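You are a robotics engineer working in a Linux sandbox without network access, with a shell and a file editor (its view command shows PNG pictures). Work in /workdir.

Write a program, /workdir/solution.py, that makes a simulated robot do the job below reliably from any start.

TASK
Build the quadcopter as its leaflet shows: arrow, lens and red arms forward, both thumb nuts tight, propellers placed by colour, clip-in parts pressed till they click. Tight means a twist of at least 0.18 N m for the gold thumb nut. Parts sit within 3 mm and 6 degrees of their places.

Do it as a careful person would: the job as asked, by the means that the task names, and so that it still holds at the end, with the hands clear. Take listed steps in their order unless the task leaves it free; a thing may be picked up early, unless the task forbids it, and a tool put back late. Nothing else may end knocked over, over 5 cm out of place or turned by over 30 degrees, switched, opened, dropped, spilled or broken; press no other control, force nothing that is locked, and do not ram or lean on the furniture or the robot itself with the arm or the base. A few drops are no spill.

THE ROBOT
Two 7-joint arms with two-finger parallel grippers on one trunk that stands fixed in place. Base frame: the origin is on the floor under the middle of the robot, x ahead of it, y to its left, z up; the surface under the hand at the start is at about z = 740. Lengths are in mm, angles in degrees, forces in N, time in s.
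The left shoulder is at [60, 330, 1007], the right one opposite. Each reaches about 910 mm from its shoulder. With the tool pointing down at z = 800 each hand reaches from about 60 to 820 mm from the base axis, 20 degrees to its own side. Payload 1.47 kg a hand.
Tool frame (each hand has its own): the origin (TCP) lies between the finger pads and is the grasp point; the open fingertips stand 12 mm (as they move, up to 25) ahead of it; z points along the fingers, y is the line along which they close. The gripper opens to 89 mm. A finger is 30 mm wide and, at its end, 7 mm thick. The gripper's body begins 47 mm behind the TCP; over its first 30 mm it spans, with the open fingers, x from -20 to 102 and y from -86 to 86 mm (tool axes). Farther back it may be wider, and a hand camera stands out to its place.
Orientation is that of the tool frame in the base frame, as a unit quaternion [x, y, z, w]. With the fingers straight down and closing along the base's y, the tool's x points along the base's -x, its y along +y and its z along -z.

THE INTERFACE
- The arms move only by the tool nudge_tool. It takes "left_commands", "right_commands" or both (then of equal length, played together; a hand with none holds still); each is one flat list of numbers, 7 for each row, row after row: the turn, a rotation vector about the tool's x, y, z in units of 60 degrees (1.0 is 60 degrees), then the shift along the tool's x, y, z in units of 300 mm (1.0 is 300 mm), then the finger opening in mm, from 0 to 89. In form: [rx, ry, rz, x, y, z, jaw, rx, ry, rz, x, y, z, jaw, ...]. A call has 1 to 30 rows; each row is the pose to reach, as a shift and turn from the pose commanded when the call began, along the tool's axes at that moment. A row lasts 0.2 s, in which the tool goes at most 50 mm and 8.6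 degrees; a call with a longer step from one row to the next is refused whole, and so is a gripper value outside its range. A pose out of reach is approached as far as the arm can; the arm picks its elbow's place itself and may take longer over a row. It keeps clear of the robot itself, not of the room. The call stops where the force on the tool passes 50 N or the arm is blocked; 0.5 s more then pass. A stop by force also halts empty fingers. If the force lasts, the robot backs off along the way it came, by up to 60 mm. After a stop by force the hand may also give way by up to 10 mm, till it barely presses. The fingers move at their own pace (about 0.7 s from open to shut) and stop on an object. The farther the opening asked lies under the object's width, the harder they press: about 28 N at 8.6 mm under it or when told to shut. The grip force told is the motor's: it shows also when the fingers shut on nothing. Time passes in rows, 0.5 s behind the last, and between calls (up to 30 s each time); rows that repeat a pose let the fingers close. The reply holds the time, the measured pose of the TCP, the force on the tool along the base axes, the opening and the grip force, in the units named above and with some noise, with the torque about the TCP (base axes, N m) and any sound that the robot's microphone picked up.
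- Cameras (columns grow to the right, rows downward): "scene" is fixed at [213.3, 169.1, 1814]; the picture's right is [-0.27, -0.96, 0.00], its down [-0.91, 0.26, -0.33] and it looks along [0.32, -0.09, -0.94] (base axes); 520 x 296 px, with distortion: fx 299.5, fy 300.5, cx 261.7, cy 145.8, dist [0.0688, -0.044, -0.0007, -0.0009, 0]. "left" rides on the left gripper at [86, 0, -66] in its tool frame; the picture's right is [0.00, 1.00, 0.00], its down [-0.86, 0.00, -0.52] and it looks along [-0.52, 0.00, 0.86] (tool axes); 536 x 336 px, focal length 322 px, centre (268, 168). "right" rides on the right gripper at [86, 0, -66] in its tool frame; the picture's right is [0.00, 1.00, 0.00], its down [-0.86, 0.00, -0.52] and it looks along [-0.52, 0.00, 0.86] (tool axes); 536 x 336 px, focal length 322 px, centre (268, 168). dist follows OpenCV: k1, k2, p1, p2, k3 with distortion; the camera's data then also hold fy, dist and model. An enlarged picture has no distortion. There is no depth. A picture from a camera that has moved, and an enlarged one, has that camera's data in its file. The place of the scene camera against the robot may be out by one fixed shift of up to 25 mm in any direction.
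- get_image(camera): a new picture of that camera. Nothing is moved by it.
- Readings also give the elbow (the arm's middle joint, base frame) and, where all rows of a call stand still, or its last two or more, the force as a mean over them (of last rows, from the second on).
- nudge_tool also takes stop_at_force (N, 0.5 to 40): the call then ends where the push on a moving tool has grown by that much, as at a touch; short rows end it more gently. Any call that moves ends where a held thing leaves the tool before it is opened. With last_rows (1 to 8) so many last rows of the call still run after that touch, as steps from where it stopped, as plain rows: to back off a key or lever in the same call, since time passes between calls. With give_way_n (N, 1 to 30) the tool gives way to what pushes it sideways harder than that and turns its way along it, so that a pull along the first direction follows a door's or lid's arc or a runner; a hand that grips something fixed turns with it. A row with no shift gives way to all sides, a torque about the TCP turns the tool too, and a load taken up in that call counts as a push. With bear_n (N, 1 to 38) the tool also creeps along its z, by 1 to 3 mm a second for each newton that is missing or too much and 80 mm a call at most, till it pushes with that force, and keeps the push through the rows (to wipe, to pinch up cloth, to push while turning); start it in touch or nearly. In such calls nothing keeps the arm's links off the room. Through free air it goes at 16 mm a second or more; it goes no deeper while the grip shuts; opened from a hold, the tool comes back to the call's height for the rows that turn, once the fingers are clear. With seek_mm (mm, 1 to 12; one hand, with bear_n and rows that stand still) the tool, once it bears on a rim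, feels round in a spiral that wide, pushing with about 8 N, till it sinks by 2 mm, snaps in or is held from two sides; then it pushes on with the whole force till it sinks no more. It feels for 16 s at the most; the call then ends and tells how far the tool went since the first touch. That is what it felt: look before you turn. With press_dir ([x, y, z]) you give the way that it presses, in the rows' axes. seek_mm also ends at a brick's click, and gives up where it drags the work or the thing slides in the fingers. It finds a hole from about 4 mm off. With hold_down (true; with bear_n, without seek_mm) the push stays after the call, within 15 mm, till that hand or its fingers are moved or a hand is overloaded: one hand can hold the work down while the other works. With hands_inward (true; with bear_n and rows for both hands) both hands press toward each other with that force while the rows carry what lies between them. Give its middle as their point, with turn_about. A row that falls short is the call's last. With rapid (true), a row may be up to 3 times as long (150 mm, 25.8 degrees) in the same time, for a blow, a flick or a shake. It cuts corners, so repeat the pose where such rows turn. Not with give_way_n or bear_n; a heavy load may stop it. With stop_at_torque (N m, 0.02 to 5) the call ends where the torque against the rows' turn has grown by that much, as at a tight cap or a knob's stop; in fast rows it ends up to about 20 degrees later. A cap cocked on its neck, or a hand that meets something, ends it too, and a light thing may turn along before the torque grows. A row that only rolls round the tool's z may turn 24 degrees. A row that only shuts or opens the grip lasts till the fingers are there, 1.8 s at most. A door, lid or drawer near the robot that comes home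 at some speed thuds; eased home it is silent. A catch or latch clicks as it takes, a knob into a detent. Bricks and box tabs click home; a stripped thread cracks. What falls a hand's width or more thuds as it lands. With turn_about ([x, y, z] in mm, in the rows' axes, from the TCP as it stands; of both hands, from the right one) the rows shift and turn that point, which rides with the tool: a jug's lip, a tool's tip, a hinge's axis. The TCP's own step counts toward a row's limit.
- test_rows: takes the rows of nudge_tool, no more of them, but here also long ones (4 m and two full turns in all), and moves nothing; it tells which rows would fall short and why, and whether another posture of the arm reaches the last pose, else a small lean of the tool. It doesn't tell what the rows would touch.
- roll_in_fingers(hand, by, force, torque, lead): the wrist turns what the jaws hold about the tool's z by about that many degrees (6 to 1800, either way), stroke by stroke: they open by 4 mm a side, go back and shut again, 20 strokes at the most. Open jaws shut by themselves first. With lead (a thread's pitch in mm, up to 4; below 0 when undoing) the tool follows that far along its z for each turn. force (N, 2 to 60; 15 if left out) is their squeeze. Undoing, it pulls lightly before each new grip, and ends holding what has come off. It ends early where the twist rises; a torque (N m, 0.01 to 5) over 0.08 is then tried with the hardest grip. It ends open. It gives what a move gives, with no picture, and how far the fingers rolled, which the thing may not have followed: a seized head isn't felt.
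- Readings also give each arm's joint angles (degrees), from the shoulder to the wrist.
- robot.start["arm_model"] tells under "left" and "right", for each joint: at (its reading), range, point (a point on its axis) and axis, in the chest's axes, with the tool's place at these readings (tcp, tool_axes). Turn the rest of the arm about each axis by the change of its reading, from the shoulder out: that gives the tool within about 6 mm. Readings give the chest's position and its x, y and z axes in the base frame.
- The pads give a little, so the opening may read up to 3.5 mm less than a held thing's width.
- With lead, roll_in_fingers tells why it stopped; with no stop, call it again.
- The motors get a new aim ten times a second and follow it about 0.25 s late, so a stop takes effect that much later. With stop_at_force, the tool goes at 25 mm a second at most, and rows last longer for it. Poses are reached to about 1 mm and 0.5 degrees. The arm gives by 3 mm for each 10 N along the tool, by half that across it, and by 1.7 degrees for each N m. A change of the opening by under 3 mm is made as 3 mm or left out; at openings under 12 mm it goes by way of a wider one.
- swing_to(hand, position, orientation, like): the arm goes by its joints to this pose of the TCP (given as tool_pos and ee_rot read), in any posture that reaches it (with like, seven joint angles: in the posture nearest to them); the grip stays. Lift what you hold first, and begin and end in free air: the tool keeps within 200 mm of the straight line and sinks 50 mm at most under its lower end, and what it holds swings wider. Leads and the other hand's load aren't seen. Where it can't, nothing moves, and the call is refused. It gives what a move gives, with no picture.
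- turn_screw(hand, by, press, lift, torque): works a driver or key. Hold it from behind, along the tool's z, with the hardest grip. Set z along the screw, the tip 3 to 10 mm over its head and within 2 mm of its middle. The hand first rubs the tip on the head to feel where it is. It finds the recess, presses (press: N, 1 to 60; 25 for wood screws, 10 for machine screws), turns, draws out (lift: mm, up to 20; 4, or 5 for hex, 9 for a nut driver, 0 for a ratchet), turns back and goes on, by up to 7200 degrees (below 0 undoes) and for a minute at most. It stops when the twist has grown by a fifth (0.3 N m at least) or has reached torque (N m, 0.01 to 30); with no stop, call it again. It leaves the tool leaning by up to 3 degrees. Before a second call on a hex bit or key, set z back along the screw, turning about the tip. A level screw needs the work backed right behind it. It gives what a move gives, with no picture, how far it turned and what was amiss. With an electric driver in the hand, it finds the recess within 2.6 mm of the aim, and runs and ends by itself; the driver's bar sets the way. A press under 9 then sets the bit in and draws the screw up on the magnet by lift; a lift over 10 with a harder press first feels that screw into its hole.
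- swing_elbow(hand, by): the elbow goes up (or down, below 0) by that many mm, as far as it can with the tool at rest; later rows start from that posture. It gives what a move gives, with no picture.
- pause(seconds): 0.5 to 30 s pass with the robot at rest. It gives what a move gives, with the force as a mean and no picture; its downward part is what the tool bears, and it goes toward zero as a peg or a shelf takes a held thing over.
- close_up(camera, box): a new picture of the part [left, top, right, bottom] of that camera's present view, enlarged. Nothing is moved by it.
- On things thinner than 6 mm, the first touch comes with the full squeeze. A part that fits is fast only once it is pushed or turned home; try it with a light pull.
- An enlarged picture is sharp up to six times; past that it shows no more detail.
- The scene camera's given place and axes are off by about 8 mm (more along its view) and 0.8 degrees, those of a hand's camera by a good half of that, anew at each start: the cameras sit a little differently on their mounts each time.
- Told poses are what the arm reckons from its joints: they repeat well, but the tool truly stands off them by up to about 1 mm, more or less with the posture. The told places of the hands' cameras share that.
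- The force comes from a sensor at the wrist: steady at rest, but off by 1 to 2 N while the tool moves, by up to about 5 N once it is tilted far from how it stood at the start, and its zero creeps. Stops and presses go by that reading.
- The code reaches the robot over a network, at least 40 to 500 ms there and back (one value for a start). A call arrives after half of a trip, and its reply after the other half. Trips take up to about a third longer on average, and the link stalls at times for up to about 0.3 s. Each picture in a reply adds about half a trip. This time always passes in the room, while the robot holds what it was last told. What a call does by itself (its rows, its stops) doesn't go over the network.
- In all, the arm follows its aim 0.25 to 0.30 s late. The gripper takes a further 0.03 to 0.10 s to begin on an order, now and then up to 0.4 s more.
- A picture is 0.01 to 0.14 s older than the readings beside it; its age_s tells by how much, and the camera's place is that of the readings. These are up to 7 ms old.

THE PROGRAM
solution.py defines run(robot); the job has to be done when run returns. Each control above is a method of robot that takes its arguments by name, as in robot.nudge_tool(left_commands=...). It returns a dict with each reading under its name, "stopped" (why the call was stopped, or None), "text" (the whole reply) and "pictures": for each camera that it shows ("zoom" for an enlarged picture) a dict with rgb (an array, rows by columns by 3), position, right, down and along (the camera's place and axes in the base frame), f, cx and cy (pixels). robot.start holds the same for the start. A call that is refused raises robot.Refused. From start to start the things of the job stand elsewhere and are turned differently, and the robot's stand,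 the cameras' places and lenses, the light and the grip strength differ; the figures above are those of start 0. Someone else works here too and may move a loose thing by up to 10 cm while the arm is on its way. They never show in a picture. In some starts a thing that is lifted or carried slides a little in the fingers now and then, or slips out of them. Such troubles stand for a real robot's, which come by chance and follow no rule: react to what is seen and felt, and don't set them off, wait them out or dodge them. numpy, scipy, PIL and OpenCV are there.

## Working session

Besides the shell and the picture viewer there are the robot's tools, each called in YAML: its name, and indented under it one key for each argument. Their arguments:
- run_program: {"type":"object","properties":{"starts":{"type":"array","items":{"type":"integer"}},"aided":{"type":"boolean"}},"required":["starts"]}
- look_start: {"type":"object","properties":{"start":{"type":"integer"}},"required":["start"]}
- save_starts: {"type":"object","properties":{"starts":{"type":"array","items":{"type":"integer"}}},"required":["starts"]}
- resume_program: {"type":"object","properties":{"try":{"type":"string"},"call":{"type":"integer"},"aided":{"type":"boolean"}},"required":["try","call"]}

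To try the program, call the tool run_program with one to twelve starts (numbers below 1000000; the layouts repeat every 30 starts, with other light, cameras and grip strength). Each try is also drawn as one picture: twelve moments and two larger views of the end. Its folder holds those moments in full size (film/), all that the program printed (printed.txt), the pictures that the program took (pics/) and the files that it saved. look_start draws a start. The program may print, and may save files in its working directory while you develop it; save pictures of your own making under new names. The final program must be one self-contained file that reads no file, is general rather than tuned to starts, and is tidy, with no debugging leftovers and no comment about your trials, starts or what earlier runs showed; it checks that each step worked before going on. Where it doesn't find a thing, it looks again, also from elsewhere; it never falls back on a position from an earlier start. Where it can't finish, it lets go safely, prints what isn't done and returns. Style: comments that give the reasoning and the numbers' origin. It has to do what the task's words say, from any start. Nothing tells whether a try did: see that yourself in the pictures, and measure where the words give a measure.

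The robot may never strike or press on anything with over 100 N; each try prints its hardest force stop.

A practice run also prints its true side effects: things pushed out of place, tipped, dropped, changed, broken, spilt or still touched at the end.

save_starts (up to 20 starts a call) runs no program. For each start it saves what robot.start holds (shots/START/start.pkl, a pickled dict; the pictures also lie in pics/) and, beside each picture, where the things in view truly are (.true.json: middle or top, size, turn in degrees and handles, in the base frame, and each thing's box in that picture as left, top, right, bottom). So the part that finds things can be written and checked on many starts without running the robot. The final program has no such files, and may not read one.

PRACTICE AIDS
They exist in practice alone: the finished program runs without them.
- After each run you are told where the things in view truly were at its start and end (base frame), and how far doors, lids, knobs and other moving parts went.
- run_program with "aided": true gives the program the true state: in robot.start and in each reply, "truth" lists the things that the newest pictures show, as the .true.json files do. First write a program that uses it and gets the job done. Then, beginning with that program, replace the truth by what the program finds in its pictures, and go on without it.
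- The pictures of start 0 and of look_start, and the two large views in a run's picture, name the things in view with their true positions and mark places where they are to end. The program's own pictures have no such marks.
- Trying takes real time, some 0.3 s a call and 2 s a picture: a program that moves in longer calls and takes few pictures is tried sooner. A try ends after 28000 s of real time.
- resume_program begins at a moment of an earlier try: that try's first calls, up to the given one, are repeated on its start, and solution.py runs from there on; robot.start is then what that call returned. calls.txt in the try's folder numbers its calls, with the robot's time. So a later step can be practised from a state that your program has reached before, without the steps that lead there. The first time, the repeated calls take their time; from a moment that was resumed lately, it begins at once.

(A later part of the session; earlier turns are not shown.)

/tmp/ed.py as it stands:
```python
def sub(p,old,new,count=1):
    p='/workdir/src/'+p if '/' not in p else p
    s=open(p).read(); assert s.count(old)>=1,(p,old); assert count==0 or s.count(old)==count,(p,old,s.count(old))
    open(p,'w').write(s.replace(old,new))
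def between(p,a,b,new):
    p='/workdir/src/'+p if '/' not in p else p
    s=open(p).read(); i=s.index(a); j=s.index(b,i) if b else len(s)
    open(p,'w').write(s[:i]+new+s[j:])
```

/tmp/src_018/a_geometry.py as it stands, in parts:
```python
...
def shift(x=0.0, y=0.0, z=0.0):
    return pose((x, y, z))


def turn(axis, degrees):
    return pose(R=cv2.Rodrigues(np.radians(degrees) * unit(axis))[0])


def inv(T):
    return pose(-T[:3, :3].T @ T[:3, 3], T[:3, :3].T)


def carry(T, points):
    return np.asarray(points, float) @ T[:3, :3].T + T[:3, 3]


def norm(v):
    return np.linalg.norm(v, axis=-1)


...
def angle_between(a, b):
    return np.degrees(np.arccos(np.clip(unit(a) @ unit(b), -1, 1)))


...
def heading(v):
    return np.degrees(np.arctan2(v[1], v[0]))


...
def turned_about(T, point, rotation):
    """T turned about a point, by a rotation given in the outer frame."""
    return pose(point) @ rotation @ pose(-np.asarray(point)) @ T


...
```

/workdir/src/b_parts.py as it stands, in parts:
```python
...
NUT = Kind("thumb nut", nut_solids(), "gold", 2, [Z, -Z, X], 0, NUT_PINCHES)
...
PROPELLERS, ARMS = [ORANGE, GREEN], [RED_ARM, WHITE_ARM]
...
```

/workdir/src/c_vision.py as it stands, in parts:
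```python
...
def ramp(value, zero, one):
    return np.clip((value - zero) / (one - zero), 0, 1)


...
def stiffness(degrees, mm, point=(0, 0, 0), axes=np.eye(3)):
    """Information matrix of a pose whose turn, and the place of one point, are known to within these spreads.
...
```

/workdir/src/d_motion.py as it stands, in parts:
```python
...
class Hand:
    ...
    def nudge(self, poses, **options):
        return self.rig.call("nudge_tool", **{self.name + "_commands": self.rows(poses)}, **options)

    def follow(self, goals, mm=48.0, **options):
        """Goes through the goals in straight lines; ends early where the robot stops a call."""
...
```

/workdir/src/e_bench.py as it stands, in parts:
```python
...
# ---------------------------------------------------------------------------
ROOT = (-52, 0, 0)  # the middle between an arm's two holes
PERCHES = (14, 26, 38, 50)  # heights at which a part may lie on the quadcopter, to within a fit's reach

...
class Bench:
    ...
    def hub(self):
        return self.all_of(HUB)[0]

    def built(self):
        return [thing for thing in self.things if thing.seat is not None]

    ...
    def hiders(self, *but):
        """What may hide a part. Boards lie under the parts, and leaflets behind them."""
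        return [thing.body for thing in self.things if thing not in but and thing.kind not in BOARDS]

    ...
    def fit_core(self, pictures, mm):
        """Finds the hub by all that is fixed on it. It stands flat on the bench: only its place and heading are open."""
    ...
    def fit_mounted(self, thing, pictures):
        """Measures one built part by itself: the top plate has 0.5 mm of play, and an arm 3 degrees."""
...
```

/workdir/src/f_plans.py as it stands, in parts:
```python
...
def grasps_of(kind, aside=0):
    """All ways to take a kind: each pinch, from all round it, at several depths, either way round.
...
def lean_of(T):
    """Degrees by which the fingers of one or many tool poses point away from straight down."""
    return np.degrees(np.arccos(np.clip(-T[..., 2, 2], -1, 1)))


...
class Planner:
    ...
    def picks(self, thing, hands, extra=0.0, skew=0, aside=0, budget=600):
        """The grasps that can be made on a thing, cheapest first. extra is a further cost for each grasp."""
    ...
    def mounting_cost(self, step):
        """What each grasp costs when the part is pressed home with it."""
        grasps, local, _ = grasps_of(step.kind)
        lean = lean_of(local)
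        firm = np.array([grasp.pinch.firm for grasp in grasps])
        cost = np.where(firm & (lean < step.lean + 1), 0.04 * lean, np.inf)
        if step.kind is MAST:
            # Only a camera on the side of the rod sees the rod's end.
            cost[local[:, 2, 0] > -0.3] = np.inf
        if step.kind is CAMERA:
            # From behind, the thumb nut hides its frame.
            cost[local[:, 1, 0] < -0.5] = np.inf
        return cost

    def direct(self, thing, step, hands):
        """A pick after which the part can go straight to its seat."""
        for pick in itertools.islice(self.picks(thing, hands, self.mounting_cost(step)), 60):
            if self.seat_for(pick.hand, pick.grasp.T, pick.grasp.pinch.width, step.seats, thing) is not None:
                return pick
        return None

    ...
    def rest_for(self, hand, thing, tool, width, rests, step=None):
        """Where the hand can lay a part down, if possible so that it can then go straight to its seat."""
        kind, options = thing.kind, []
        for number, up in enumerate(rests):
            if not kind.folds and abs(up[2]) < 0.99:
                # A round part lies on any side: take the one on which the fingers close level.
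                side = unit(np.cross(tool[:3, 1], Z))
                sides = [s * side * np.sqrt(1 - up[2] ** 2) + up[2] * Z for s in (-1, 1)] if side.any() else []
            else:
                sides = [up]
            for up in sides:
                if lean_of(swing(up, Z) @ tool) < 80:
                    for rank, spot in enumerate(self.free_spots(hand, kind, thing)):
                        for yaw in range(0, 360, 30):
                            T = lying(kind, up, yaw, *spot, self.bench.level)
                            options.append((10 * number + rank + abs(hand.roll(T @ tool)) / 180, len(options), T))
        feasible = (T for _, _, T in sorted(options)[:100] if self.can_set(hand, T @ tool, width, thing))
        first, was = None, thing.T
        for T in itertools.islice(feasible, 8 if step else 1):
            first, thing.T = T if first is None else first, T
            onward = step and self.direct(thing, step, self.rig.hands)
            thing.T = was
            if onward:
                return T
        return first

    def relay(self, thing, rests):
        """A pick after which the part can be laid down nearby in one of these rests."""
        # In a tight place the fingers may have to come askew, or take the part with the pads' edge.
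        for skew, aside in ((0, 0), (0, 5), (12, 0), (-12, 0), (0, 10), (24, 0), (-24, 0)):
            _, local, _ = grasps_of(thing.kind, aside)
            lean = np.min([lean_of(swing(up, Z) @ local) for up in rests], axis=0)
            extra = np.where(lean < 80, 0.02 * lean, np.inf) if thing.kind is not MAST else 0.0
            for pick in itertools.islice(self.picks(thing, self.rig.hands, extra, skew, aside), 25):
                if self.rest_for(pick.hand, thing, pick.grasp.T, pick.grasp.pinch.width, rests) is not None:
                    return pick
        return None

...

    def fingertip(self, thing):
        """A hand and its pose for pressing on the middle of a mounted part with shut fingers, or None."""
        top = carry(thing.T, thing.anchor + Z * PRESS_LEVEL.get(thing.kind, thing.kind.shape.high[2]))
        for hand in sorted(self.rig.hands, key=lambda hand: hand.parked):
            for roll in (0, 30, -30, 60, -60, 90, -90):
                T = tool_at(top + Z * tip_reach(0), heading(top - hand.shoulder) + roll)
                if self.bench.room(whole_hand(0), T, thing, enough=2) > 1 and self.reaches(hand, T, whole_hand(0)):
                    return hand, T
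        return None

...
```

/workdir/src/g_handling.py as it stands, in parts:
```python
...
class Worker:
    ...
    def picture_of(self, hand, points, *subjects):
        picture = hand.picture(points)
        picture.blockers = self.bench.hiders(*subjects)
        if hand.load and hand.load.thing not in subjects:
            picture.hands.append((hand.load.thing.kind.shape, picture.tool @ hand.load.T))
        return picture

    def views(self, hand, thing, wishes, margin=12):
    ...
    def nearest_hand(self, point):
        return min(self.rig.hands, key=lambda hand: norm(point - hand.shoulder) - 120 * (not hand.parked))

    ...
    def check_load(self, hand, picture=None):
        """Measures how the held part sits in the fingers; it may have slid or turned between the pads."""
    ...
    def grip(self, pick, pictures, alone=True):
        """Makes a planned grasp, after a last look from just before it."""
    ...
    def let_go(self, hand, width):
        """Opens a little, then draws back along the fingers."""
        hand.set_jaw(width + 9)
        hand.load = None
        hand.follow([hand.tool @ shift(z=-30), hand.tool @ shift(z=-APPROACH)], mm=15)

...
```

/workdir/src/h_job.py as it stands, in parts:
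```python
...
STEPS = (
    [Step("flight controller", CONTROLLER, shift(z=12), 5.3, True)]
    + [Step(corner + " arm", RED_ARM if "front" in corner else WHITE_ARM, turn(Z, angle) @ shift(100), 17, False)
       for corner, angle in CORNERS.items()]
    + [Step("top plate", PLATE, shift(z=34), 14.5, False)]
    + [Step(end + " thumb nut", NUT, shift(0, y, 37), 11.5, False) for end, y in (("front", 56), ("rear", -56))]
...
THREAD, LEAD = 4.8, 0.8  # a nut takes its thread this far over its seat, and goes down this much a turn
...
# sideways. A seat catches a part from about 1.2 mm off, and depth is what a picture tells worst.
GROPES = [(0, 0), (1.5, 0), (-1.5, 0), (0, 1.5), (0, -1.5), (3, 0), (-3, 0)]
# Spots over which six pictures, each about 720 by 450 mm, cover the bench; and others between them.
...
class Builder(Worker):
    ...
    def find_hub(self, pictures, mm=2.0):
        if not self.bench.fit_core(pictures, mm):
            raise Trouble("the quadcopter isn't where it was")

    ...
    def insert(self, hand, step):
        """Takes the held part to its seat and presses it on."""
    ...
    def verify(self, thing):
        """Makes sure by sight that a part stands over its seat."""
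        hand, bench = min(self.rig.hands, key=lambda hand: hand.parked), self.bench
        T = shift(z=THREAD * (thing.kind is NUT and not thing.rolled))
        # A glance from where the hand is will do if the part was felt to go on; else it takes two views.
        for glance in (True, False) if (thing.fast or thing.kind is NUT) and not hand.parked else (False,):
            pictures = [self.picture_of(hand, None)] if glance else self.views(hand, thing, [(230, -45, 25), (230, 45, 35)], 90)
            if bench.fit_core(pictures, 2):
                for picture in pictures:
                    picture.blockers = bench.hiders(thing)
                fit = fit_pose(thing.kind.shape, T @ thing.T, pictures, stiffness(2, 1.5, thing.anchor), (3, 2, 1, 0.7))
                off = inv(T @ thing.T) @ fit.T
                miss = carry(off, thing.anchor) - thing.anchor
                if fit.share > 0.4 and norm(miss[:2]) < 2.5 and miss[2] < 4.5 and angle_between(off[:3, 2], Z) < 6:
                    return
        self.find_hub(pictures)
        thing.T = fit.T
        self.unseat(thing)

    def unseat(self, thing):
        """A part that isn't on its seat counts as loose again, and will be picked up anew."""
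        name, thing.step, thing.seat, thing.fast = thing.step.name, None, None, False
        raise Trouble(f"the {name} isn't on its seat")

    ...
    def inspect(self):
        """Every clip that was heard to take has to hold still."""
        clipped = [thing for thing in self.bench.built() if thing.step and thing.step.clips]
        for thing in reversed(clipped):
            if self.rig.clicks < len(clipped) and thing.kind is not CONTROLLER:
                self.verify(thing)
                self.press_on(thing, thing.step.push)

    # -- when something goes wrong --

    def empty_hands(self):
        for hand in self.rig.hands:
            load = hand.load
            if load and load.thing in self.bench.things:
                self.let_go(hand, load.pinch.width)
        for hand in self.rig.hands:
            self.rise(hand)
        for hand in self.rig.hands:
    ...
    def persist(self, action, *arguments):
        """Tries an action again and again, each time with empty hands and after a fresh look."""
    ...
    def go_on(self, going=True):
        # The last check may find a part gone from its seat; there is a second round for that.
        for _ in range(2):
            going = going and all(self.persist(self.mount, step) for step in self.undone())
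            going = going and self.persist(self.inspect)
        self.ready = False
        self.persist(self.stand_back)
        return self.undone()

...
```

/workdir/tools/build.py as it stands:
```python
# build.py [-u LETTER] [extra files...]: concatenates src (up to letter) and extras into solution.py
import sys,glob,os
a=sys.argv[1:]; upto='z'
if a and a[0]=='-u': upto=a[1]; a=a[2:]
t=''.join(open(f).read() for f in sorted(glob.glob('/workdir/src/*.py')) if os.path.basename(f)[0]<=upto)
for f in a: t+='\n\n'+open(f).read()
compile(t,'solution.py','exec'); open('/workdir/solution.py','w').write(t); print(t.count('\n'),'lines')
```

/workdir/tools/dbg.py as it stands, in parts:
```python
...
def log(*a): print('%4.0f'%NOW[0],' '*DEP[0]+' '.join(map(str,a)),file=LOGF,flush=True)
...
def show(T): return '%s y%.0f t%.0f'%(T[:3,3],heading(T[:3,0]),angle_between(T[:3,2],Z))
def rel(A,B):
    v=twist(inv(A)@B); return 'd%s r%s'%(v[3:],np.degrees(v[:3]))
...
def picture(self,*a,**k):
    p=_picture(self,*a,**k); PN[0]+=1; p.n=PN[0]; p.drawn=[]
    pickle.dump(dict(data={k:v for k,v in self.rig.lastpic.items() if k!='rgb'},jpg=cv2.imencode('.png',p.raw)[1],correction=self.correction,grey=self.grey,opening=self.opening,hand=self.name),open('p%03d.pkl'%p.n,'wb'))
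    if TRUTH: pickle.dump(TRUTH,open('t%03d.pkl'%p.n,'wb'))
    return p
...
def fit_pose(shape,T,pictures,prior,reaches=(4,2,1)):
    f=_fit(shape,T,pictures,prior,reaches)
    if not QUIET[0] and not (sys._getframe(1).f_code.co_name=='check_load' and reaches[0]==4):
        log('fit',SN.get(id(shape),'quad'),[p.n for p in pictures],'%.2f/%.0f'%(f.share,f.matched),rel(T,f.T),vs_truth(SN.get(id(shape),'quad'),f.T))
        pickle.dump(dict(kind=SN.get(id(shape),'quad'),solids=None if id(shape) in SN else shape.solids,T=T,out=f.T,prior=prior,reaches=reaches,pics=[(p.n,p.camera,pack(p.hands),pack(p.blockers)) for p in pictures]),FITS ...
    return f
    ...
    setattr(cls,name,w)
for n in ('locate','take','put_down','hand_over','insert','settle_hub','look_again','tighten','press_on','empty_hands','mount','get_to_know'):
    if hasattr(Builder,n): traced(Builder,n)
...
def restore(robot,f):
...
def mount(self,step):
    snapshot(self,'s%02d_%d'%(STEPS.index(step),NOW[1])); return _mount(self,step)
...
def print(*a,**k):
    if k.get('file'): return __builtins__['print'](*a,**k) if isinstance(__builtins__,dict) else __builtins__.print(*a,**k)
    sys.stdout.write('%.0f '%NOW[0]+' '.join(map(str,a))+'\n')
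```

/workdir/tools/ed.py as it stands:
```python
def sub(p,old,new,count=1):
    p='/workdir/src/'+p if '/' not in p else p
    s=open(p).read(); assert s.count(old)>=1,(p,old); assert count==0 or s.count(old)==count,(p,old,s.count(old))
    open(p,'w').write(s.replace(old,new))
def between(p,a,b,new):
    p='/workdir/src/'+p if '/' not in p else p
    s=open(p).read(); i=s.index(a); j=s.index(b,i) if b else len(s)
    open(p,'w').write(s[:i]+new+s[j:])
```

```bash
cd /workdir && grep -n -A14 'insert(.*nose camera' runs/020_start102/log.txt | sed 's/  */ /g' | cut -c1-150 | grep -v PUSH; grep -n -A16 'insert(.*GPS' runs/020_start125/log.txt | sed 's/  */ /g' | cut -c1-150| grep -v PUSH; head -30 tools/vf.py
```

```text
239:1146 insert(right, nose camera) #513
240-1152 fit nose camera [121] 0.91/92 d[-0.2 0.7 0.2] r[ 1.1 0.5 -0. ] ERR[1 1 -1|0|1]
241-1152 fit quad [121] 0.83/322 d[ 0.7 0.9 -0.3] r[-0.1 -0.1 -1.1] ERR[1 1 -1|0|0]
242-1152 fit hub plate [121] 0.86/288 d[ 0.2 -0.1 0. ] r[-0.1 -0.1 0.1] ERR[1 1 -1|0|0]
244-1163 fit nose camera [122] 0.94/94 d[0.2 0.3 0.2] r[ 0.3 -0.3 0. ] ERR[0 0 -1|0|-1]
245-1163 fit quad [122] 0.85/287 d[-0.1 0.3 -0.5] r[-0. -0.1 -0.5] ERR[1 1 -1|0|0]
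246-1163 fit hub plate [122] 0.84/241 d[ 0.1 -0. 0. ] r[-0. 0. 0.1] ERR[1 1 -1|0|0]
247-1172 #532 nudge_tool heard: snap F [-5.1 -1.5 13.7] open 26.0
249-1179 mount(front right propeller) #536
250-1179 locate(orange propeller@[ 610. -265.5 754.5] y81 t1, right) #536
251-1184 fit orange propeller [123, 124] 0.94/618 d[-0.1 -0.6 -1.2] r[-1.1 0.5 -0.4] ERR[0 0 0|0|1]
252-1184 recognise orange propeller ('0.94/619', '[ 610.5 -265.6 753.3] y80 t1')
253-1184 fit orange propeller [123, 124] 0.94/618 d[-0. 0. -0.] r[-0. 0. 0.] ERR[0 0 0|0|1]
225: 989 insert(right, GPS mast) #426
226- 995 fit GPS mast [102] 0.96/206 d[-0.3 -0.1 -0.1] r[-0.1 0.2 -0. ] ERR[-4 1 1|14|-2]
227- 995 fit quad [102] 0.62/221 d[-0.3 -1.5 0.7] r[0. 0.1 0.1] ERR[-3 -1 1|1|0]
228- 995 fit hub plate [102] 0.00/0 d[0. 0. 0.] r[0. 0. 0.] ERR[-3 -1 1|1|0]
230-1005 fit GPS mast [103] 0.96/205 d[0.1 0. 0. ] r[ 0. -0. -0.] ERR[-4 1 1|14|-2]
231-1005 fit quad [103] 0.61/230 d[-0.2 0.4 0.7] r[-0. 0.1 -0.1] ERR[-3 0 1|0|0]
232-1005 fit hub plate [103] 0.81/17 d[0.1 0.2 0. ] r[-0. 0. 0.1] ERR[-3 0 1|1|0]
234-1015 fit GPS mast [104] 0.95/204 d[ 0.1 -0. 0. ] r[-0. -0.1 -0. ] ERR[-3 1 1|14|-1]
235-1015 fit quad [104] 0.62/231 d[-0.2 0.2 0.7] r[-0. 0.1 -0.1] ERR[-3 0 1|0|0]
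236-1015 fit hub plate [104] 1.00/15 d[0.1 0.2 0. ] r[-0. 0. 0.1] ERR[-3 0 1|1|0]
237-1028 #457 nudge_tool heard: snap F [-0.5 -1. 18.7] open 43.6
239-1034 mount(nose camera) #461
240-1034 locate(nose camera@[705.1 181.5 741. ] y83 t1, left) #461
241-1044 fit nose camera [105, 106] 0.97/268 d[-0.4 -1.2 -0. ] r[-1.2 -0.7 -1. ] ERR[-1 -1 1|0|1]
# vf.py RUNDIR PICNUM[:kindprefix]... [-r refit] [-s scale] [-c cols] [-n no overlay]: shows the last fit that used each picture
import sys; sys.path.insert(0,'/workdir/tools')
from dev import *
S=load_src(); KN={k.name:k for k in S['PARTS']+S['BOARDS']}
def pic(run,n):
    d=pk('%s/p%03d.pkl'%(run,n)); data=dict(d['data'],rgb=cv2.imdecode(np.frombuffer(d['jpg'],np.uint8),1))
    p=S['Picture'](data,d['correction'],d['grey']); p.n=n; p.hands=[(S['fingers'](round(d['opening'])),p.tool)]; return p
def unpack(L): return [(KN[s].shape if isinstance(s,str) else S['Shape'](s),T) for s,T in L]
def fits(run):
    f=open(run+'/fits.pkl','rb'); L=[]
    while True:
        try: L.append(pickle.load(f))
        except Exception: return L
def pics_of(run,F):
    L=[]
    for n,cam,hands,bl in F['pics']:
        p=pic(run,n); p.camera=cam; p.hands=unpack(hands); p.blockers=unpack(bl); L.append(p)
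    return L
def rel(A,B):
    v=S['twist'](S['inv'](A)@B); return 'd%s r%s'%(v[3:].round(1),np.degrees(v[:3]).round(1))
def rundir(r): return r if os.path.isdir(r) else glob.glob('/workdir/runs/'+r.replace('_','_start') if '_' in r else '/workdir/runs/'+r+'*')[0]
if __name__=='__main__':
    a=sys.argv[1:]; opt=lambda k,d:(lambda i:(a.pop(i),float(a.pop(i)))[1])(a.index(k)) if k in a else d
    flag=lambda k:(a.remove(k) or True) if k in a else False
    sc=opt('-s',1.4); cols=int(opt('-c',2)); refit=flag('-r'); no=flag('-n')
    run=rundir(a[0]); FS=fits(run); ims=[]
    for w in a[1:]:
        n,_,k=w.partition(':'); n=int(n)
        c=[F for F in FS if n in [q[0] for q in F['pics']] and F['kind'].startswith(k)]
        if not c or no: p=pic(run,n); ims.append(draw(S,p,[],sc)); continue
```

```bash
cd /workdir && python3 tools/vf.py 020_125 102:GPS 102:quad -s 1.3 && cp view/m.png view/m1.png && python3 tools/vf.py 020_102 121:nose 121:hub -s 1.3 && python3 -c "
import cv2,numpy as np
a=cv2.imread('view/m1.png');b=cv2.imread('view/m.png');cv2.imwrite('view/m.png',np.vstack([a,b]))"
```

```text
(no output)
```

View /workdir/view/m.png

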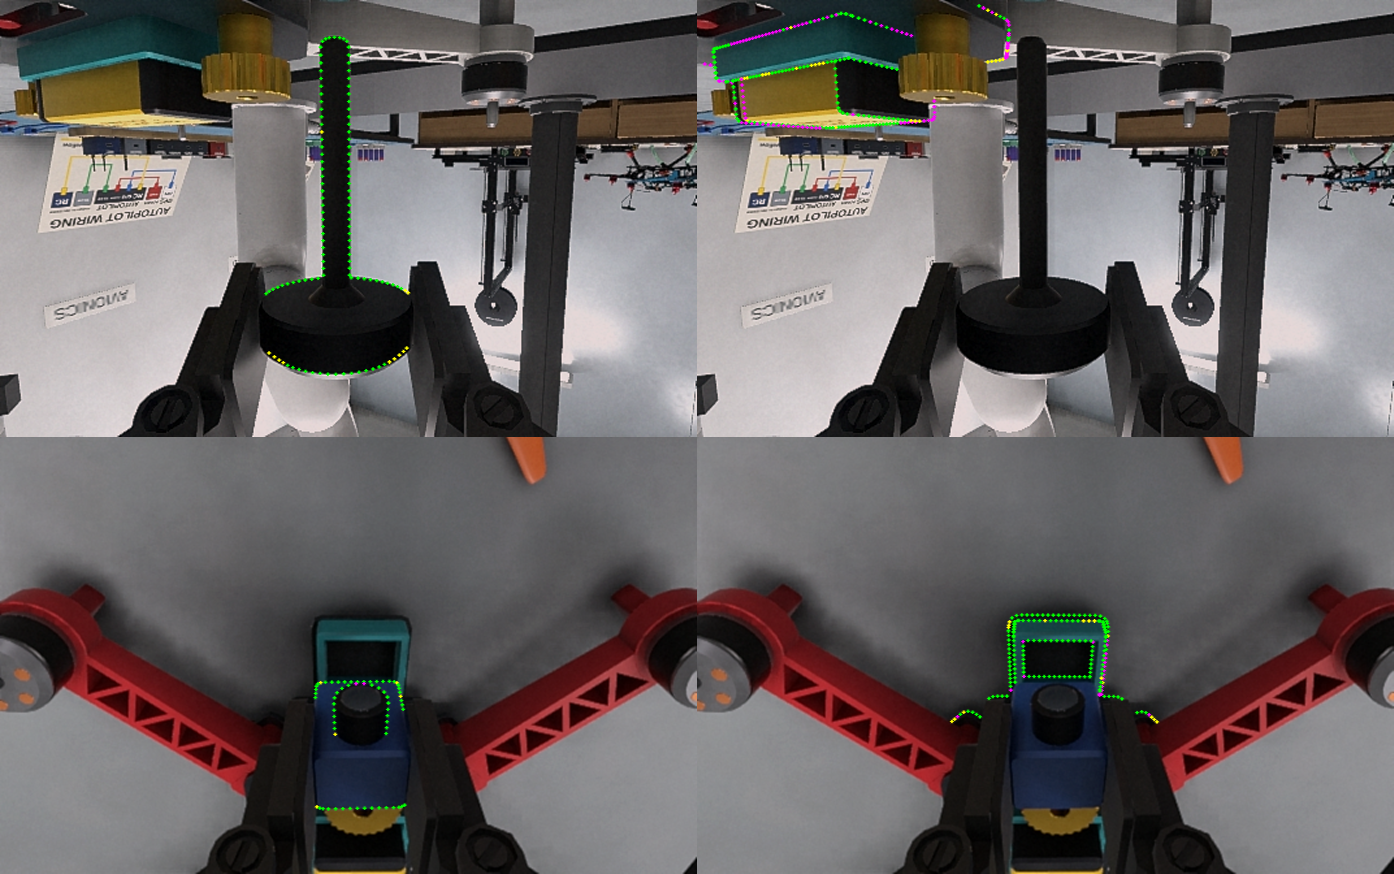

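```bash
cd /workdir && for n in 102 125 138; do sed -n '/mount(GPS/,/mount(nose/p' runs/020_start$n/log.txt | grep -E 'take|put_down|insert|fit (hub|quad)' | sed 's/  */ /g' | cut -c1-170; done; cat /tmp/j5.txt | cut -c1-20
```

```text
1027 take(Pick(right w8 mid[ 0. 0. 40.] lean47 inpart75 roll83 spare8 cost3.7), [2]) #442
1045 put_down(right, [ 289.2 -290.8 760.9] y-75 t90) #451
1068 take(Pick(left w44 mid[ 0. 0. 76.3] lean23 inpart68 roll-111 spare8 cost4.8), [2]) #462
1085 insert(left, GPS mast) #470
1091 fit quad [114] 0.66/238 d[-1. -1.5 0.1] r[-0. -0.1 0.8] ERR[1 2 0|1|0]
1091 fit hub plate [114] 0.00/0 d[0. 0. 0.] r[0. 0. 0.] ERR[1 2 0|1|0]
1100 fit quad [115] 0.70/271 d[0.7 0.4 0. ] r[-0.1 -0.1 -1.2] ERR[1 2 -1|0|0]
1100 fit hub plate [115] 0.79/20 d[0.1 0.2 0.1] r[-0.1 -0. 0.1] ERR[1 2 0|0|0]
1110 fit quad [116] 0.67/251 d[-1.1 -0. -0.2] r[-0.1 -0.1 1.1] ERR[2 2 -1|1|0]
1110 fit hub plate [116] 1.00/15 d[-0. 0.2 0.1] r[-0.1 0. -0. ] ERR[2 2 -1|1|0]
 942 take(Pick(right w44 mid[ 0. 0. 76.3] lean21 inpart75 roll-23 spare8 cost2.2), [2]) #400
 956 put_down(right, [ 329.2 -310.9 762.1] y105 t90) #408
 973 take(Pick(right w44 mid[ 0. 0. 76.3] lean27 inpart68 roll-163 spare8 cost5.3), [2]) #418
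 989 insert(right, GPS mast) #426
 995 fit quad [102] 0.62/221 d[-0.3 -1.5 0.7] r[0. 0.1 0.1] ERR[-3 -1 1|1|0]
 995 fit hub plate [102] 0.00/0 d[0. 0. 0.] r[0. 0. 0.] ERR[-3 -1 1|1|0]
1005 fit quad [103] 0.61/230 d[-0.2 0.4 0.7] r[-0. 0.1 -0.1] ERR[-3 0 1|0|0]
1005 fit hub plate [103] 0.81/17 d[0.1 0.2 0. ] r[-0. 0. 0.1] ERR[-3 0 1|1|0]
1015 fit quad [104] 0.62/231 d[-0.2 0.2 0.7] r[-0. 0.1 -0.1] ERR[-3 0 1|0|0]
1015 fit hub plate [104] 1.00/15 d[0.1 0.2 0. ] r[-0. 0. 0.1] ERR[-3 0 1|1|0]
 940 take(Pick(right w8 mid[ 0. 0. 40.] lean40 inpart128 roll78 spare8 cost2.8), [2]) #397
 952 put_down(right, [ 359.3 -379.2 761.3] y-165 t90) #405
 971 take(Pick(right w44 mid[ 0. 0. 76.3] lean68 inpart23 roll148 spare8 cost3.3), [2]) #415
 987 insert(right, GPS mast) #424
 993 fit quad [104] 0.82/338 d[ 1.5 -0.7 0.1] r[-0. -0.2 -0.2] ERR[1 2 0|0|0]
 993 fit hub plate [104] 0.77/124 d[ 0. -0.1 -0. ] r[-0. 0. -0.1] ERR[1 2 0|0|0]
```

```bash
cd /workdir && ls runs/020_start125/s08* runs/020_start138/s08* runs/020_start102/s08*; sed -n '/mount(battery/,/mount(GPS/p' runs/020_start125/log.txt | grep -E 'take|put_down|insert|fit ' | sed 's/  */ /g' | cut -c1-150 | tail -7;  sed -n '/mount(battery/,/mount(GPS/p' runs/020_start138/log.txt | grep -E 'take|put_down|insert|fit ' | sed 's/  */ /g' | cut -c1-150 | tail -7; cat /tmp/j5.txt | cut -c1-20
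```

```text
runs/020_start102/s08_344.pkl
runs/020_start102/s08_405.pkl
runs/020_start125/s08_367.pkl
runs/020_start138/s08_362.pkl
 906 fit battery [91] 0.89/238 d[ 0.3 -0.7 0.1] r[-0.8 -0.5 -0.2] ERR[-1 0 1|0|1]
 906 fit battery [89, 90, 91] 0.73/620 d[-0.6 0.6 -0.5] r[0.8 1.3 0.2] ERR[-1 0 1|0|1]
 914 fit battery [92] 0.84/174 d[ 0.2 -0.4 0.3] r[-0.3 -0.5 0. ] ERR[-1 0 1|0|0]
 914 insert(right, battery) #379
 918 fit battery [93] 0.88/129 d[-0.1 -0.3 0.2] r[-0.2 -0. 0.1] ERR[-2 0 1|0|-1]
 918 fit quad [93] 0.77/260 d[-2. 1.5 -0.4] r[-0.1 -0.1 -0.3] ERR[-2 1 0|0|0]
 918 fit top plate [93] 0.90/256 d[-0. 0. -0.] r[ 0.1 -0. -0. ] ERR[-2 0 1|0|0]
 895 fit battery [93] 0.83/220 d[0.2 0.4 0.3] r[ 0. -0.5 -0. ] ERR[0 0 0|0|1]
 895 fit battery [91, 92, 93] 0.81/688 d[-0.2 -0.5 -0.4] r[-0.7 0.7 -0.1] ERR[0 0 -1|0|0]
 903 fit battery [94] 0.80/140 d[0.1 0.3 0.9] r[-0.1 -0.1 -0.2] ERR[0 0 0|0|0]
 903 insert(right, battery) #374
 908 fit battery [95] 0.41/58 d[-0.2 0.2 -1. ] r[-1.5 0.2 -0.2] ERR[0 3 2|-1|2]
 908 fit quad [95] 0.89/256 d[-0.5 0.9 -0.6] r[-0.1 -0. 0.1] ERR[0 2 -1|0|0]
 908 fit top plate [95] 0.84/250 d[ 0. 0.1 -0.1] r[0. 0. 0.] ERR[0 2 0|-1|0]
```

```bash
cd /workdir && python3 tools/vf.py 020_125 91:batt 93:batt 93:top -s 1.0 -c 3 && cp view/m.png view/m1.png && python3 tools/vf.py 020_138 93:batt 95:batt 95:top -s 1.0 -c 3 && python3 -c "
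import cv2,numpy as np
a=cv2.imread('view/m1.png');b=cv2.imread('view/m.png');cv2.imwrite('view/m.png',np.vstack([a,b]))"
```

```text
(no output)
```

View /workdir/view/m.png

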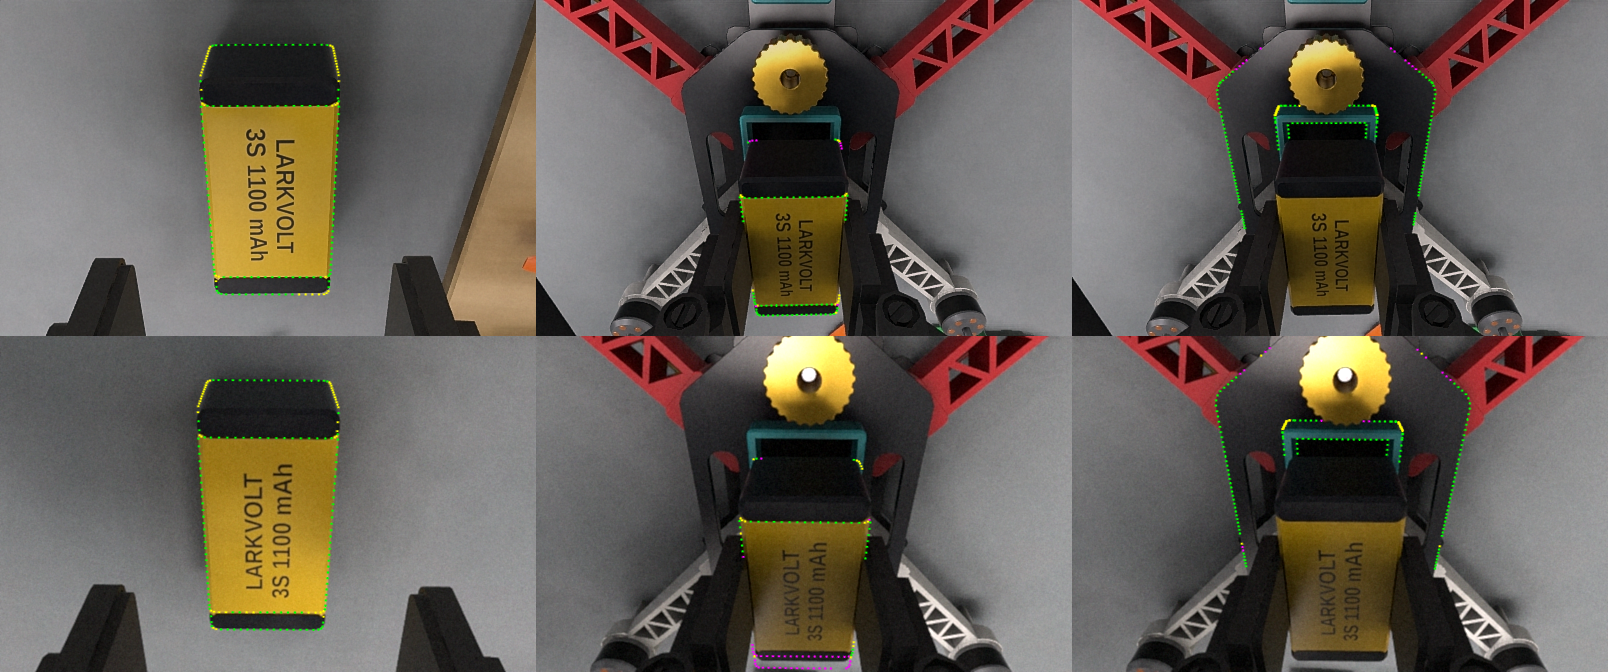

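```bash
cd /workdir && cat > tools/xr.py <<'E'
class Done(BaseException): pass
def slow_push(self,hand,home,force,rim=np.inf):
    zero,clicks=hand.force,self.rig.clicks; T0=hand.load.T.copy(); H=self.bench.hub.T; R=H[:3,:3].T; P0=hand.tool.copy()
    r=hand.nudge([hand.tool]*2); tq0=np.array(r[hand.name+'_torque']); zero=hand.force
    print('grasp',show(inv(T0)),'open',hand.opening,'tool x in hub',R@hand.tool[:3,0])
    hand.nudge([shift(z=-3.5)@hand.tool]*2)
    for i in range(26):
        load,height=hand.force-zero,hand.tool[2,3]-home
        QUIET[0]+=1; p=hand.picture(); self.check_load(hand,p); QUIET[0]-=1
        print('h%.1f'%height,'F',R@load,'Tq',R@(np.array(r[hand.name+'_torque'])-tq0)*100,'xy',(R@(hand.tool-P0)[:3,3])[:2],'inhand',rel(T0,hand.load.T),p.n)
        if self.rig.clicks>clicks or height<-4.5 or load[2]>25: break
        r=hand.nudge([shift(z=-1.5)@hand.tool]*2)
    print('click',self.rig.clicks-clicks,height)
    raise Done
def run(robot):
    Builder.push=slow_push
    b=restore(robot,'/workdir/runs/020_start125/s08_367.pkl')
    try: b.mount(STEPS[8])
    except Done: pass
E
python3 tools/build.py tools/dbg.py tools/xr.py
```

```text
2426 lines
```

resume_program:
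  try: "020_start125"
  call: 367

```text
start 125: the program ran to its end; ended at 942 s after 44 calls; force stops 0; side effects: quad top is still touched; quad battery is still touched; picture: runs/023_start125/film.png
truly, at the start (base frame, mm): quadcopter hub plate middle [559.0, 141.0, 764.0], turned 1.0 degrees; red motor arm middle [352.0, 244.0, 766.0], turned 105.0 degrees; red motor arm middle [671.0, 425.0, 779.0], turned 81.0 degrees; white motor arm middle [615.0, 434.0, 779.0], turned 81.0 degrees; white motor arm middle [709.0, 349.0, 776.0], turned -97.0 degrees; top plate middle [893.0, 432.0, 757.0], turned -53.0 degrees; orange push-on propeller middle [423.0, -123.0, 747.0], turned -24.0 degrees; green push-on propeller middle [623.0, -255.0, 761.0], turned -8.0 degrees; orange push-on propeller middle [673.0, -262.0, 761.0], turned -8.0 degrees; green push-on propeller middle [561.0, -96.0, 747.0], turned -101.0 degrees; flight controller middle [723.0, 3.0, 748.0], turned 180.0 degrees; gold thumb nut middle [728.0, -234.0, 759.0], turned 175.0 degrees; gold thumb nut middle [719.0, -329.0, 759.0], turned 82.0 degrees; clip-in battery middle [713.0, -111.0, 753.0], turned 89.0 degrees; nose camera middle [702.0, 183.0, 755.0], turned 82.0 degrees; gps mast middle [569.0, -229.0, 770.0], turned 154.0 degrees
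truly, at the end (base frame, mm): quadcopter hub plate middle [401.0, 104.0, 764.0], turned -1.0 degrees; red motor arm middle [471.0, 170.0, 771.0], turned 45.0 degrees; red motor arm middle [332.0, 171.0, 771.0], turned 135.0 degrees; white motor arm middle [332.0, 32.0, 771.0], turned -134.0 degrees; white motor arm middle [470.0, 32.0, 771.0], turned -45.0 degrees; top plate middle [400.0, 102.0, 780.0], turned 179.0 degrees; orange push-on propeller middle [423.0, -123.0, 747.0], turned -24.0 degrees; green push-on propeller middle [623.0, -255.0, 761.0], turned -8.0 degrees; orange push-on propeller middle [673.0, -262.0, 761.0], turned -8.0 degrees; green push-on propeller middle [561.0, -96.0, 747.0], turned -101.0 degrees; flight controller middle [401.0, 102.0, 759.0], turned -1.0 degrees; gold thumb nut middle [400.0, 46.0, 787.0], turned -136.0 degrees; gold thumb nut middle [401.0, 158.0, 787.0], turned 102.0 degrees; clip-in battery middle [400.0, 102.0, 789.0], turned 179.0 degrees; nose camera middle [702.0, 183.0, 755.0], turned 82.0 degrees; gps mast middle [569.0, -229.0, 770.0], turned 156.0 degrees
924 grasp [-0.   0.1 36.2] y-90 t179 open 34.1 tool x in hub [ 0.  1. -0.]
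925 h13.1 F [ 0.3  0.1 -0.3] Tq [0. 0. 0.] xy [-0.  -0.1] inhand d[ 0.1 -0.1  0.2] r[-0.  -0.1 -0.1] 6
926 h11.4 F [ 0.2  0.1 -0.3] Tq [-2.  3.  1.] xy [0.2 0.1] inhand d[ 0.1 -0.8  0.4] r[-0.3 -0.2 -0. ] 7
928 h10.7 F [-0.8  1.2  1.3] Tq [-4.  3.  0.] xy [-0.2  0.5] inhand d[ 0.1 -0.5  0.6] r[-0.2 -0.2 -0.1] 8
929 h9.4 F [-0.5  0.6  2.9] Tq [-4.1  7.   1. ] xy [-0.2  0.6] inhand d[ 0.1 -0.5  0.6] r[-0.2 -0.2 -0.2] 9
930 h8.9 F [-0.4  1.5  3.8] Tq [-3.  4.  1.] xy [-0.2  0.5] inhand d[ 0.2 -0.6  0.6] r[-0.2 -0.3 -0.4] 10
932 h8.4 F [-0.7  0.7  5.2] Tq [-0.1  7.   1. ] xy [-0.2  0.5] inhand d[ 0.3 -0.6  0.6] r[-0.3 -0.4 -0.5] 11
933 h6.6 F [-0.8  0.8  5. ] Tq [-0.1  7.   0. ] xy [-0.3  0.5] inhand d[ 0.3 -0.6  0.6] r[-0.3 -0.4 -0.5] 12
935 h6.1 F [-1.6 -0.1  7.4] Tq [-3.1  9.   0. ] xy [-0.3  0.5] inhand d[ 0.2 -0.6  0.6] r[-0.2 -0.4 -0.4] 13
936 h5.6 F [-2.3 -1.1  9.2] Tq [-2.1  8.   1. ] xy [-0.1  0.7] inhand d[ 0.2 -0.6  0.6] r[-0.3 -0.3 -0.3] 14
938 h5.2 F [-2.8 -2.  11.1] Tq [-3.1 12.   0. ] xy [-0.1  0.7] inhand d[ 0.1 -0.6  0.6] r[-0.3 -0.1 -0.3] 15
939 h4.7 F [-3.6 -2.8 13.1] Tq [-6.1 10.9  0. ] xy [-0.1  0.6] inhand d[ 0.  -0.6  0.7] r[-0.2 -0.  -0.2] 16
940 h4.2 F [-3.9 -3.7 14.9] Tq [-5.2 14.9  0. ] xy [-0.1  0.7] inhand d[ 0.1 -0.7  0.7] r[-0.2 -0.1 -0.2] 17
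942 h0.7 F [-2.5 -1.7 10.9] Tq [-0.1 14.   2. ] xy [0.1 0.6] inhand d[ 0.  -0.6  0.7] r[-0.2  0.1 -0.1] 18
942 click 1 0.6549488190836428
```

```bash
cd /workdir && cat > tools/ta.py <<'E'
import pickle,glob,sys,numpy as np
for n in sys.argv[1:]:
    last={}; out=[]
    for f in sorted(glob.glob('/workdir/runs/%s/t[0-9]*.pkl'%n.replace('_','_start'))):
        T=pickle.load(open(f,'rb')); hub=[t for t in T if 'hub' in t['name']]
        if hub: H=hub[0]
        for t in T:
            if 'motor arm' in t['name'] and 'H' in globals():
                d=np.array(t['centre'])-H['centre']
                if 90<np.hypot(*d[:2])<106 and d[2]<10:
                    k=int((np.degrees(np.arctan2(d[1],d[0]))-H['yaw'])%360//90); e=round((t['yaw']-H['yaw'])%90-45)
                    if last.get(k)!=e: out.append('p%s:%d=%d'%(f[-7:-4],k,e)); last[k]=e
    print(n,*out)
E
python3 tools/ta.py 020_102 020_125 020_106 020_138; grep -E 'mount\(|ROLL|fit (red|white) arm \[[0-9]+\]' runs/020_start102/log.txt | sed 's/  */ /g' | awk '$1>170' | cut -c1-110 | head -60; cut -c1-20 /tmp/j5.txt | grep -c ok; grep -v '^ok' /tmp/j5.txt | cut -c1-500; grep '!reach' /tmp/j5.txt | cut -c1-400
```

```text
020_102 p042:0=0 p048:1=0 p054:2=0 p060:3=0 p084:2=-1 p084:3=-1 p086:2=-2 p087:0=1 p087:1=1 p087:3=-2 p092:1=0 p122:0=0 p122:3=-3 p123:3=-2 p128:0=1 p135:1=1 p135:2=-3 p138:1=0 p143:0=0 p143:3=-3
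020_125 p044:0=0 p050:1=0 p056:2=0 p062:3=-1 p081:3=0 p086:3=-1 p088:3=0 p089:0=1 p089:1=1 p089:2=2 p089:3=1
020_106 p030:0=0 p036:1=0 p042:2=0 p048:3=0 p060:2=1 p063:1=-1 p071:0=-1 p071:1=-2 p071:3=1
020_138 p030:0=0 p036:1=0 p042:2=0 p058:3=0 p083:2=-1 p083:3=1 p088:2=0 p091:0=1 p091:3=0 p105:0=0 p105:2=-1 p105:3=-1
 189 mount(front right arm) #105
 200 fit red arm [39] 0.86/386 d[ 0.2 -0.3 -0.5] r[-0.2 -0.1 -0. ] ERR[0 1 -2|0|0]
 208 fit red arm [40] 1.00/159 d[ 0.2 0.1 -0. ] r[-0.2 -0.1 0.2] ERR[0 0 -2|0|0]
 213 fit red arm [41] 0.98/156 d[-0.4 -0. 0.2] r[-0. 0.2 -0. ] ERR[0 1 -1|0|0]
 227 fit red arm [42] 0.91/426 d[ 0.1 0.4 -0.2] r[-0.1 0.3 0.1] ERR[0 1 -1|0|0]
 227 mount(front left arm) #130
 238 fit red arm [45] 0.93/399 d[0.3 0.2 0.2] r[-0. -0. 0.1] ERR[0 1 -2|0|0]
 246 fit red arm [46] 0.85/247 d[ 0.4 -0.1 0.4] r[-0. 0. -0.2] ERR[0 1 -1|0|0]
 250 fit red arm [47] 0.85/246 d[-0.1 -0.1 -0.1] r[-0.1 0.1 0.1] ERR[0 0 -2|0|0]
 266 fit red arm [48] 0.92/382 d[0. 0.3 0.6] r[0.2 0.3 0.1] ERR[0 0 0|0|0]
 266 mount(rear left arm) #156
 276 fit white arm [51] 0.91/398 d[0.6 0.4 0.6] r[ 0.1 -0.3 0. ] ERR[0 1 0|1|0]
 284 fit white arm [52] 0.91/266 d[ 0.2 -0. 0.1] r[ 0.1 -0. 0.1] ERR[0 0 -2|0|0]
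 288 fit white arm [53] 0.95/277 d[ 0.1 -0. 0.1] r[-0.1 -0. -0. ] ERR[0 2 -1|0|0]
 304 fit white arm [54] 0.94/384 d[0.4 0.1 1.1] r[0.2 0.2 0.4] ERR[0 1 0|0|0]
 304 mount(rear right arm) #182
 317 fit white arm [57] 0.90/391 d[ 0.2 0.1 -0. ] r[-0.1 0. -0. ] ERR[-1 1 -2|0|0]
 324 fit white arm [58] 0.94/129 d[0.1 0.1 0.3] r[-0.1 -0.4 0.1] ERR[0 0 -2|0|0]
 329 fit white arm [59] 0.97/132 d[ 0.3 -0.1 0.4] r[-0. -0.4 -0.1] ERR[0 1 -1|0|0]
 344 fit white arm [60] 0.90/411 d[-0.6 0.1 -0.1] r[-0.2 0.2 0.3] ERR[-1 1 -1|0|0]
 344 mount(top plate) #209
 422 mount(front thumb nut) #253
 538 ROLL d[-0.1 0.1 -2. ] r[ 0.6 0.7 160.1] [0.02, 0.02, 0.01] None [-0.8 -1. 0. ] 1060.0
 598 ROLL d[-1.1 0.2 0.8] r[ -0.2 0.5 160.5] [-0.01, 0.0, 0.01] None [-0.7 -1.2 -0.2] 1960.0
 637 ROLL d[-1.1 -0.3 1.2] r[ -0.1 -0. 104.5] [0.0, -0.02, 0.01] the twist at the wrist rose to the torque ask
 646 mount(rear thumb nut) #296
 767 ROLL d[-1.7 1.1 -2.3] r[ 0.6 0.8 160.5] [0.05, -0.17, 0.0] None [-0.3 0.4 0.2] 1060.0
 827 ROLL d[-1. 0.9 -0.1] r[ -0.4 1.3 160.7] [0.03, -0.25, 0.0] None [-0.1 0.4 0.2] 1960.0
 862 ROLL d[-0.7 1.1 0.7] r[-0.9 0.2 8.7] [0.0, -0.23, 0.0] the twist at the wrist rose to the torque asked fo
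 872 mount(battery) #344
 966 mount(battery) #405
1011 mount(GPS mast) #436
1126 mount(nose camera) #500
1179 mount(front right propeller) #536
1201 fit red arm [127] 0.89/337 d[ 0.8 1.6 -0.1] r[-0.1 0.1 1.4] ERR[1 0 -1|0|0]
1220 mount(rear left propeller) #564
1247 fit white arm [132] 0.87/250 d[-0.7 -1.6 -0.2] r[ 0.1 0.2 -2. ] ERR[-1 0 -1|0|0]
1261 fit white arm [133] 0.85/254 d[ 0. 0.1 -0.1] r[0.1 0.1 0. ] ERR[0 1 -2|0|0]
1273 fit white arm [134] 0.84/250 d[-0. -0.3 -0.1] r[ 0. 0. -0.2] ERR[-1 1 -2|0|0]
1313 fit white arm [137] 0.78/198 d[-0.3 -0.7 -0. ] r[-0. 0. -0.6] ERR[-1 1 -1|1|0]
1328 mount(front left propeller) #643
1350 fit red arm [142] 0.92/351 d[-0.9 1.1 -0. ] r[0. 0. 1.] ERR[1 1 -1|0|0]
1369 mount(rear right propeller) #672
1389 fit white arm [147] 0.79/257 d[-0. -2.4 -0.1] r[ 0.1 0. -2.7] ERR[0 1 -1|0|0]
58
FAIL start69 736s cpu18 : came put plat put cont arm arm arm arm plat nut nut batt mast put GPS mast(r w44 l52 c3.2) came prop prop put Trouble: the fingers can't get at the orange propeller. Trouble: the fingers can't get at the orange propeller.
FAIL start69 765s cpu15 : came put plat put cont arm arm arm arm plat nut nut batt mast put GPS mast(l w44 l68 c3.3) came prop green propeller(r w16 l1 c5.5) put prop put Trouble: the fingers can't get at the orange propeller. Trouble: the fingers can't get at the orange propeller.
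ok start138 888s cpu13 : plat put cont arm arm arm arm top plate(l w75 l25 c5.5) put plat nut nut batt mast put GPS mast(r w44 l60 c3.4) nose camera(r w26 l58 c6.3 sk24) !reach right st287 roll-96 put_down<put_down<lay_aside<fetch !reach right st287 roll-96 set_jaw<let_go<put_down<put_down put came prop orange propeller(r w16 l2 c4.9) put prop prop prop HANDOVER
```

```bash
cd /workdir && python3 - <<'E'
import sys; sys.path.insert(0,'tools')
from ed import *
f='f_plans.py'
sub(f,'''            # Only a camera on the side of the rod sees the rod's end.
''','''            # Only a camera on the side of the rod sees the rod's end, and only one that looks down sees the socket too.
            cost += 3 * ramp(lean, 45, 68)
''')
between(f,'        first, was = None, thing.T\n','    def relay','''        best, least, was = None, np.inf, thing.T
        for T in itertools.islice(feasible, 14 if step else 1):
            thing.T = T
            onward = step and self.direct(thing, step, self.rig.hands)
            thing.T, cost = was, onward.cost if onward else 50
            if cost < least:
                best, least = T, cost
            if least < 4:
                break
        return best

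''')
f='h_job.py'
sub(f,'(3, 0), (-3, 0)]','(3, 0), (-3, 0), (1.5, 1.5), (-1.5, -1.5), (1.5, -1.5), (-1.5, 1.5)]')
between(f,'        T = shift(z=THREAD * (thing.kind is NUT and not thing.rolled))','    def unseat','''        # A nut waits on its thread, and a part that hasn't clicked may stand anywhere in its guide.
        heights = [THREAD] if thing.kind is NUT and not thing.rolled else np.arange(0, 1 if thing.fast else thing.step.rim, 3.0)
        # A glance from where the hand is will do if the part was felt to go on; else it takes two views.
        for glance in (True, False) if (thing.fast or thing.kind is NUT) and not hand.parked else (False,):
            pictures = [self.picture_of(hand, None)] if glance else self.views(hand, thing, [(230, -45, 25), (230, 45, 35)], 90)
            if bench.fit_core(pictures, 2):
                for picture in pictures:
                    picture.blockers = bench.hiders(thing)
                fit = max((fit_pose(thing.kind.shape, shift(z=up) @ thing.T, pictures, stiffness(2, 1.5, thing.anchor), (3, 2, 1, 0.7))
                           for up in heights), key=lambda fit: fit.merit)
                off = inv(thing.T) @ fit.T
                miss = carry(off, thing.anchor) - thing.anchor
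                if fit.share > 0.4 and norm(miss[:2]) < 2.5 and miss[2] < heights[-1] + 3.5 and angle_between(off[:3, 2], Z) < 6:
                    return
        self.find_hub(pictures)
        thing.T = fit.T
        self.unseat(thing)

''')
sub(f,'''    # -- when something goes wrong --
''','''    def straighten(self):
        """The arms have play on their pins, and all the pressing and turning works them askew."""
        bench = self.bench
        for _ in range(3):
            pictures = self.views(self.nearest_hand(bench.hub.middle), bench.hub, [(340, -90, 10), (340, 90, 10)], 110)
            self.find_hub(pictures)
            arms = [arm for arm in bench.built() if arm.kind in ARMS and bench.fit_mounted(arm, pictures)]
            # Of the 3 mm that a propeller may be off, 1 mm is kept for the error of this measurement.
            askew = [arm for arm in arms if norm(carry(arm.seat, MOTOR) - carry(arm.home, MOTOR)) > 2]
            log('ARMS', [np.round(carry(inv(arm.home) @ arm.seat, MOTOR) - MOTOR, 1) for arm in arms])
            if not askew:
                return
            for arm in askew:
                pick = self.planner.on_beam(arm)
                if pick:
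                    goal, hand = bench.hub.T @ arm.home @ inv(arm.T), pick.hand
                    self.grip(pick, [])
                    goal = turned_about(hand.tool, carry(arm.T, ROOT), turn(Z, heading(goal[:3, 0])))
                    hand.follow([goal], mm=1.5, stop_at_force=10)
                    arm.T, arm.seat = bench.hub.T @ arm.home, arm.home
                    self.let_go(hand, pick.grasp.pinch.width)

    # -- when something goes wrong --
''')
sub(f,'''            going = going and self.persist(self.inspect)
''','''            going = going and self.persist(self.straighten) and self.persist(self.inspect)
''')
sub('e_bench.py','''ROOT = (-52, 0, 0)  # the middle between an arm's two holes
''','''ROOT, MOTOR = (-52, 0, 0), (50, 0, 0)  # on an arm: the middle between its two holes, and its motor's axis
''')
sub('f_plans.py','''    def fingertip(self, thing):''','''    def on_beam(self, arm):
        """A pick on the beam of a mounted arm, from above and far from its root; or None."""
        grasps, local, _ = grasps_of(arm.kind)
        beam = np.array([grasp.pinch.width == 18 for grasp in grasps]) & (lean_of(local) < 25)
        return next(self.picks(arm, self.rig.hands, np.where(beam, -local[:, 0, 3] / 20, np.inf)), None)

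    def fingertip(self, thing):''')
E
cat > tools/xr.py <<'E'
def run(robot):
    b=restore(robot,'/workdir/runs/020_start102/s14_672.pkl')
    print(b.go_on())
E
sed -i "s/'mount','get_to_know')/'mount','get_to_know','straighten','grip')/" tools/dbg.py
python3 tools/build.py tools/dbg.py tools/xr.py; ls runs/020_start102/s1*
```

```text
2443 lines
runs/020_start102/s10_500.pkl
runs/020_start102/s11_536.pkl
runs/020_start102/s12_564.pkl
runs/020_start102/s13_643.pkl
runs/020_start102/s14_672.pkl
```

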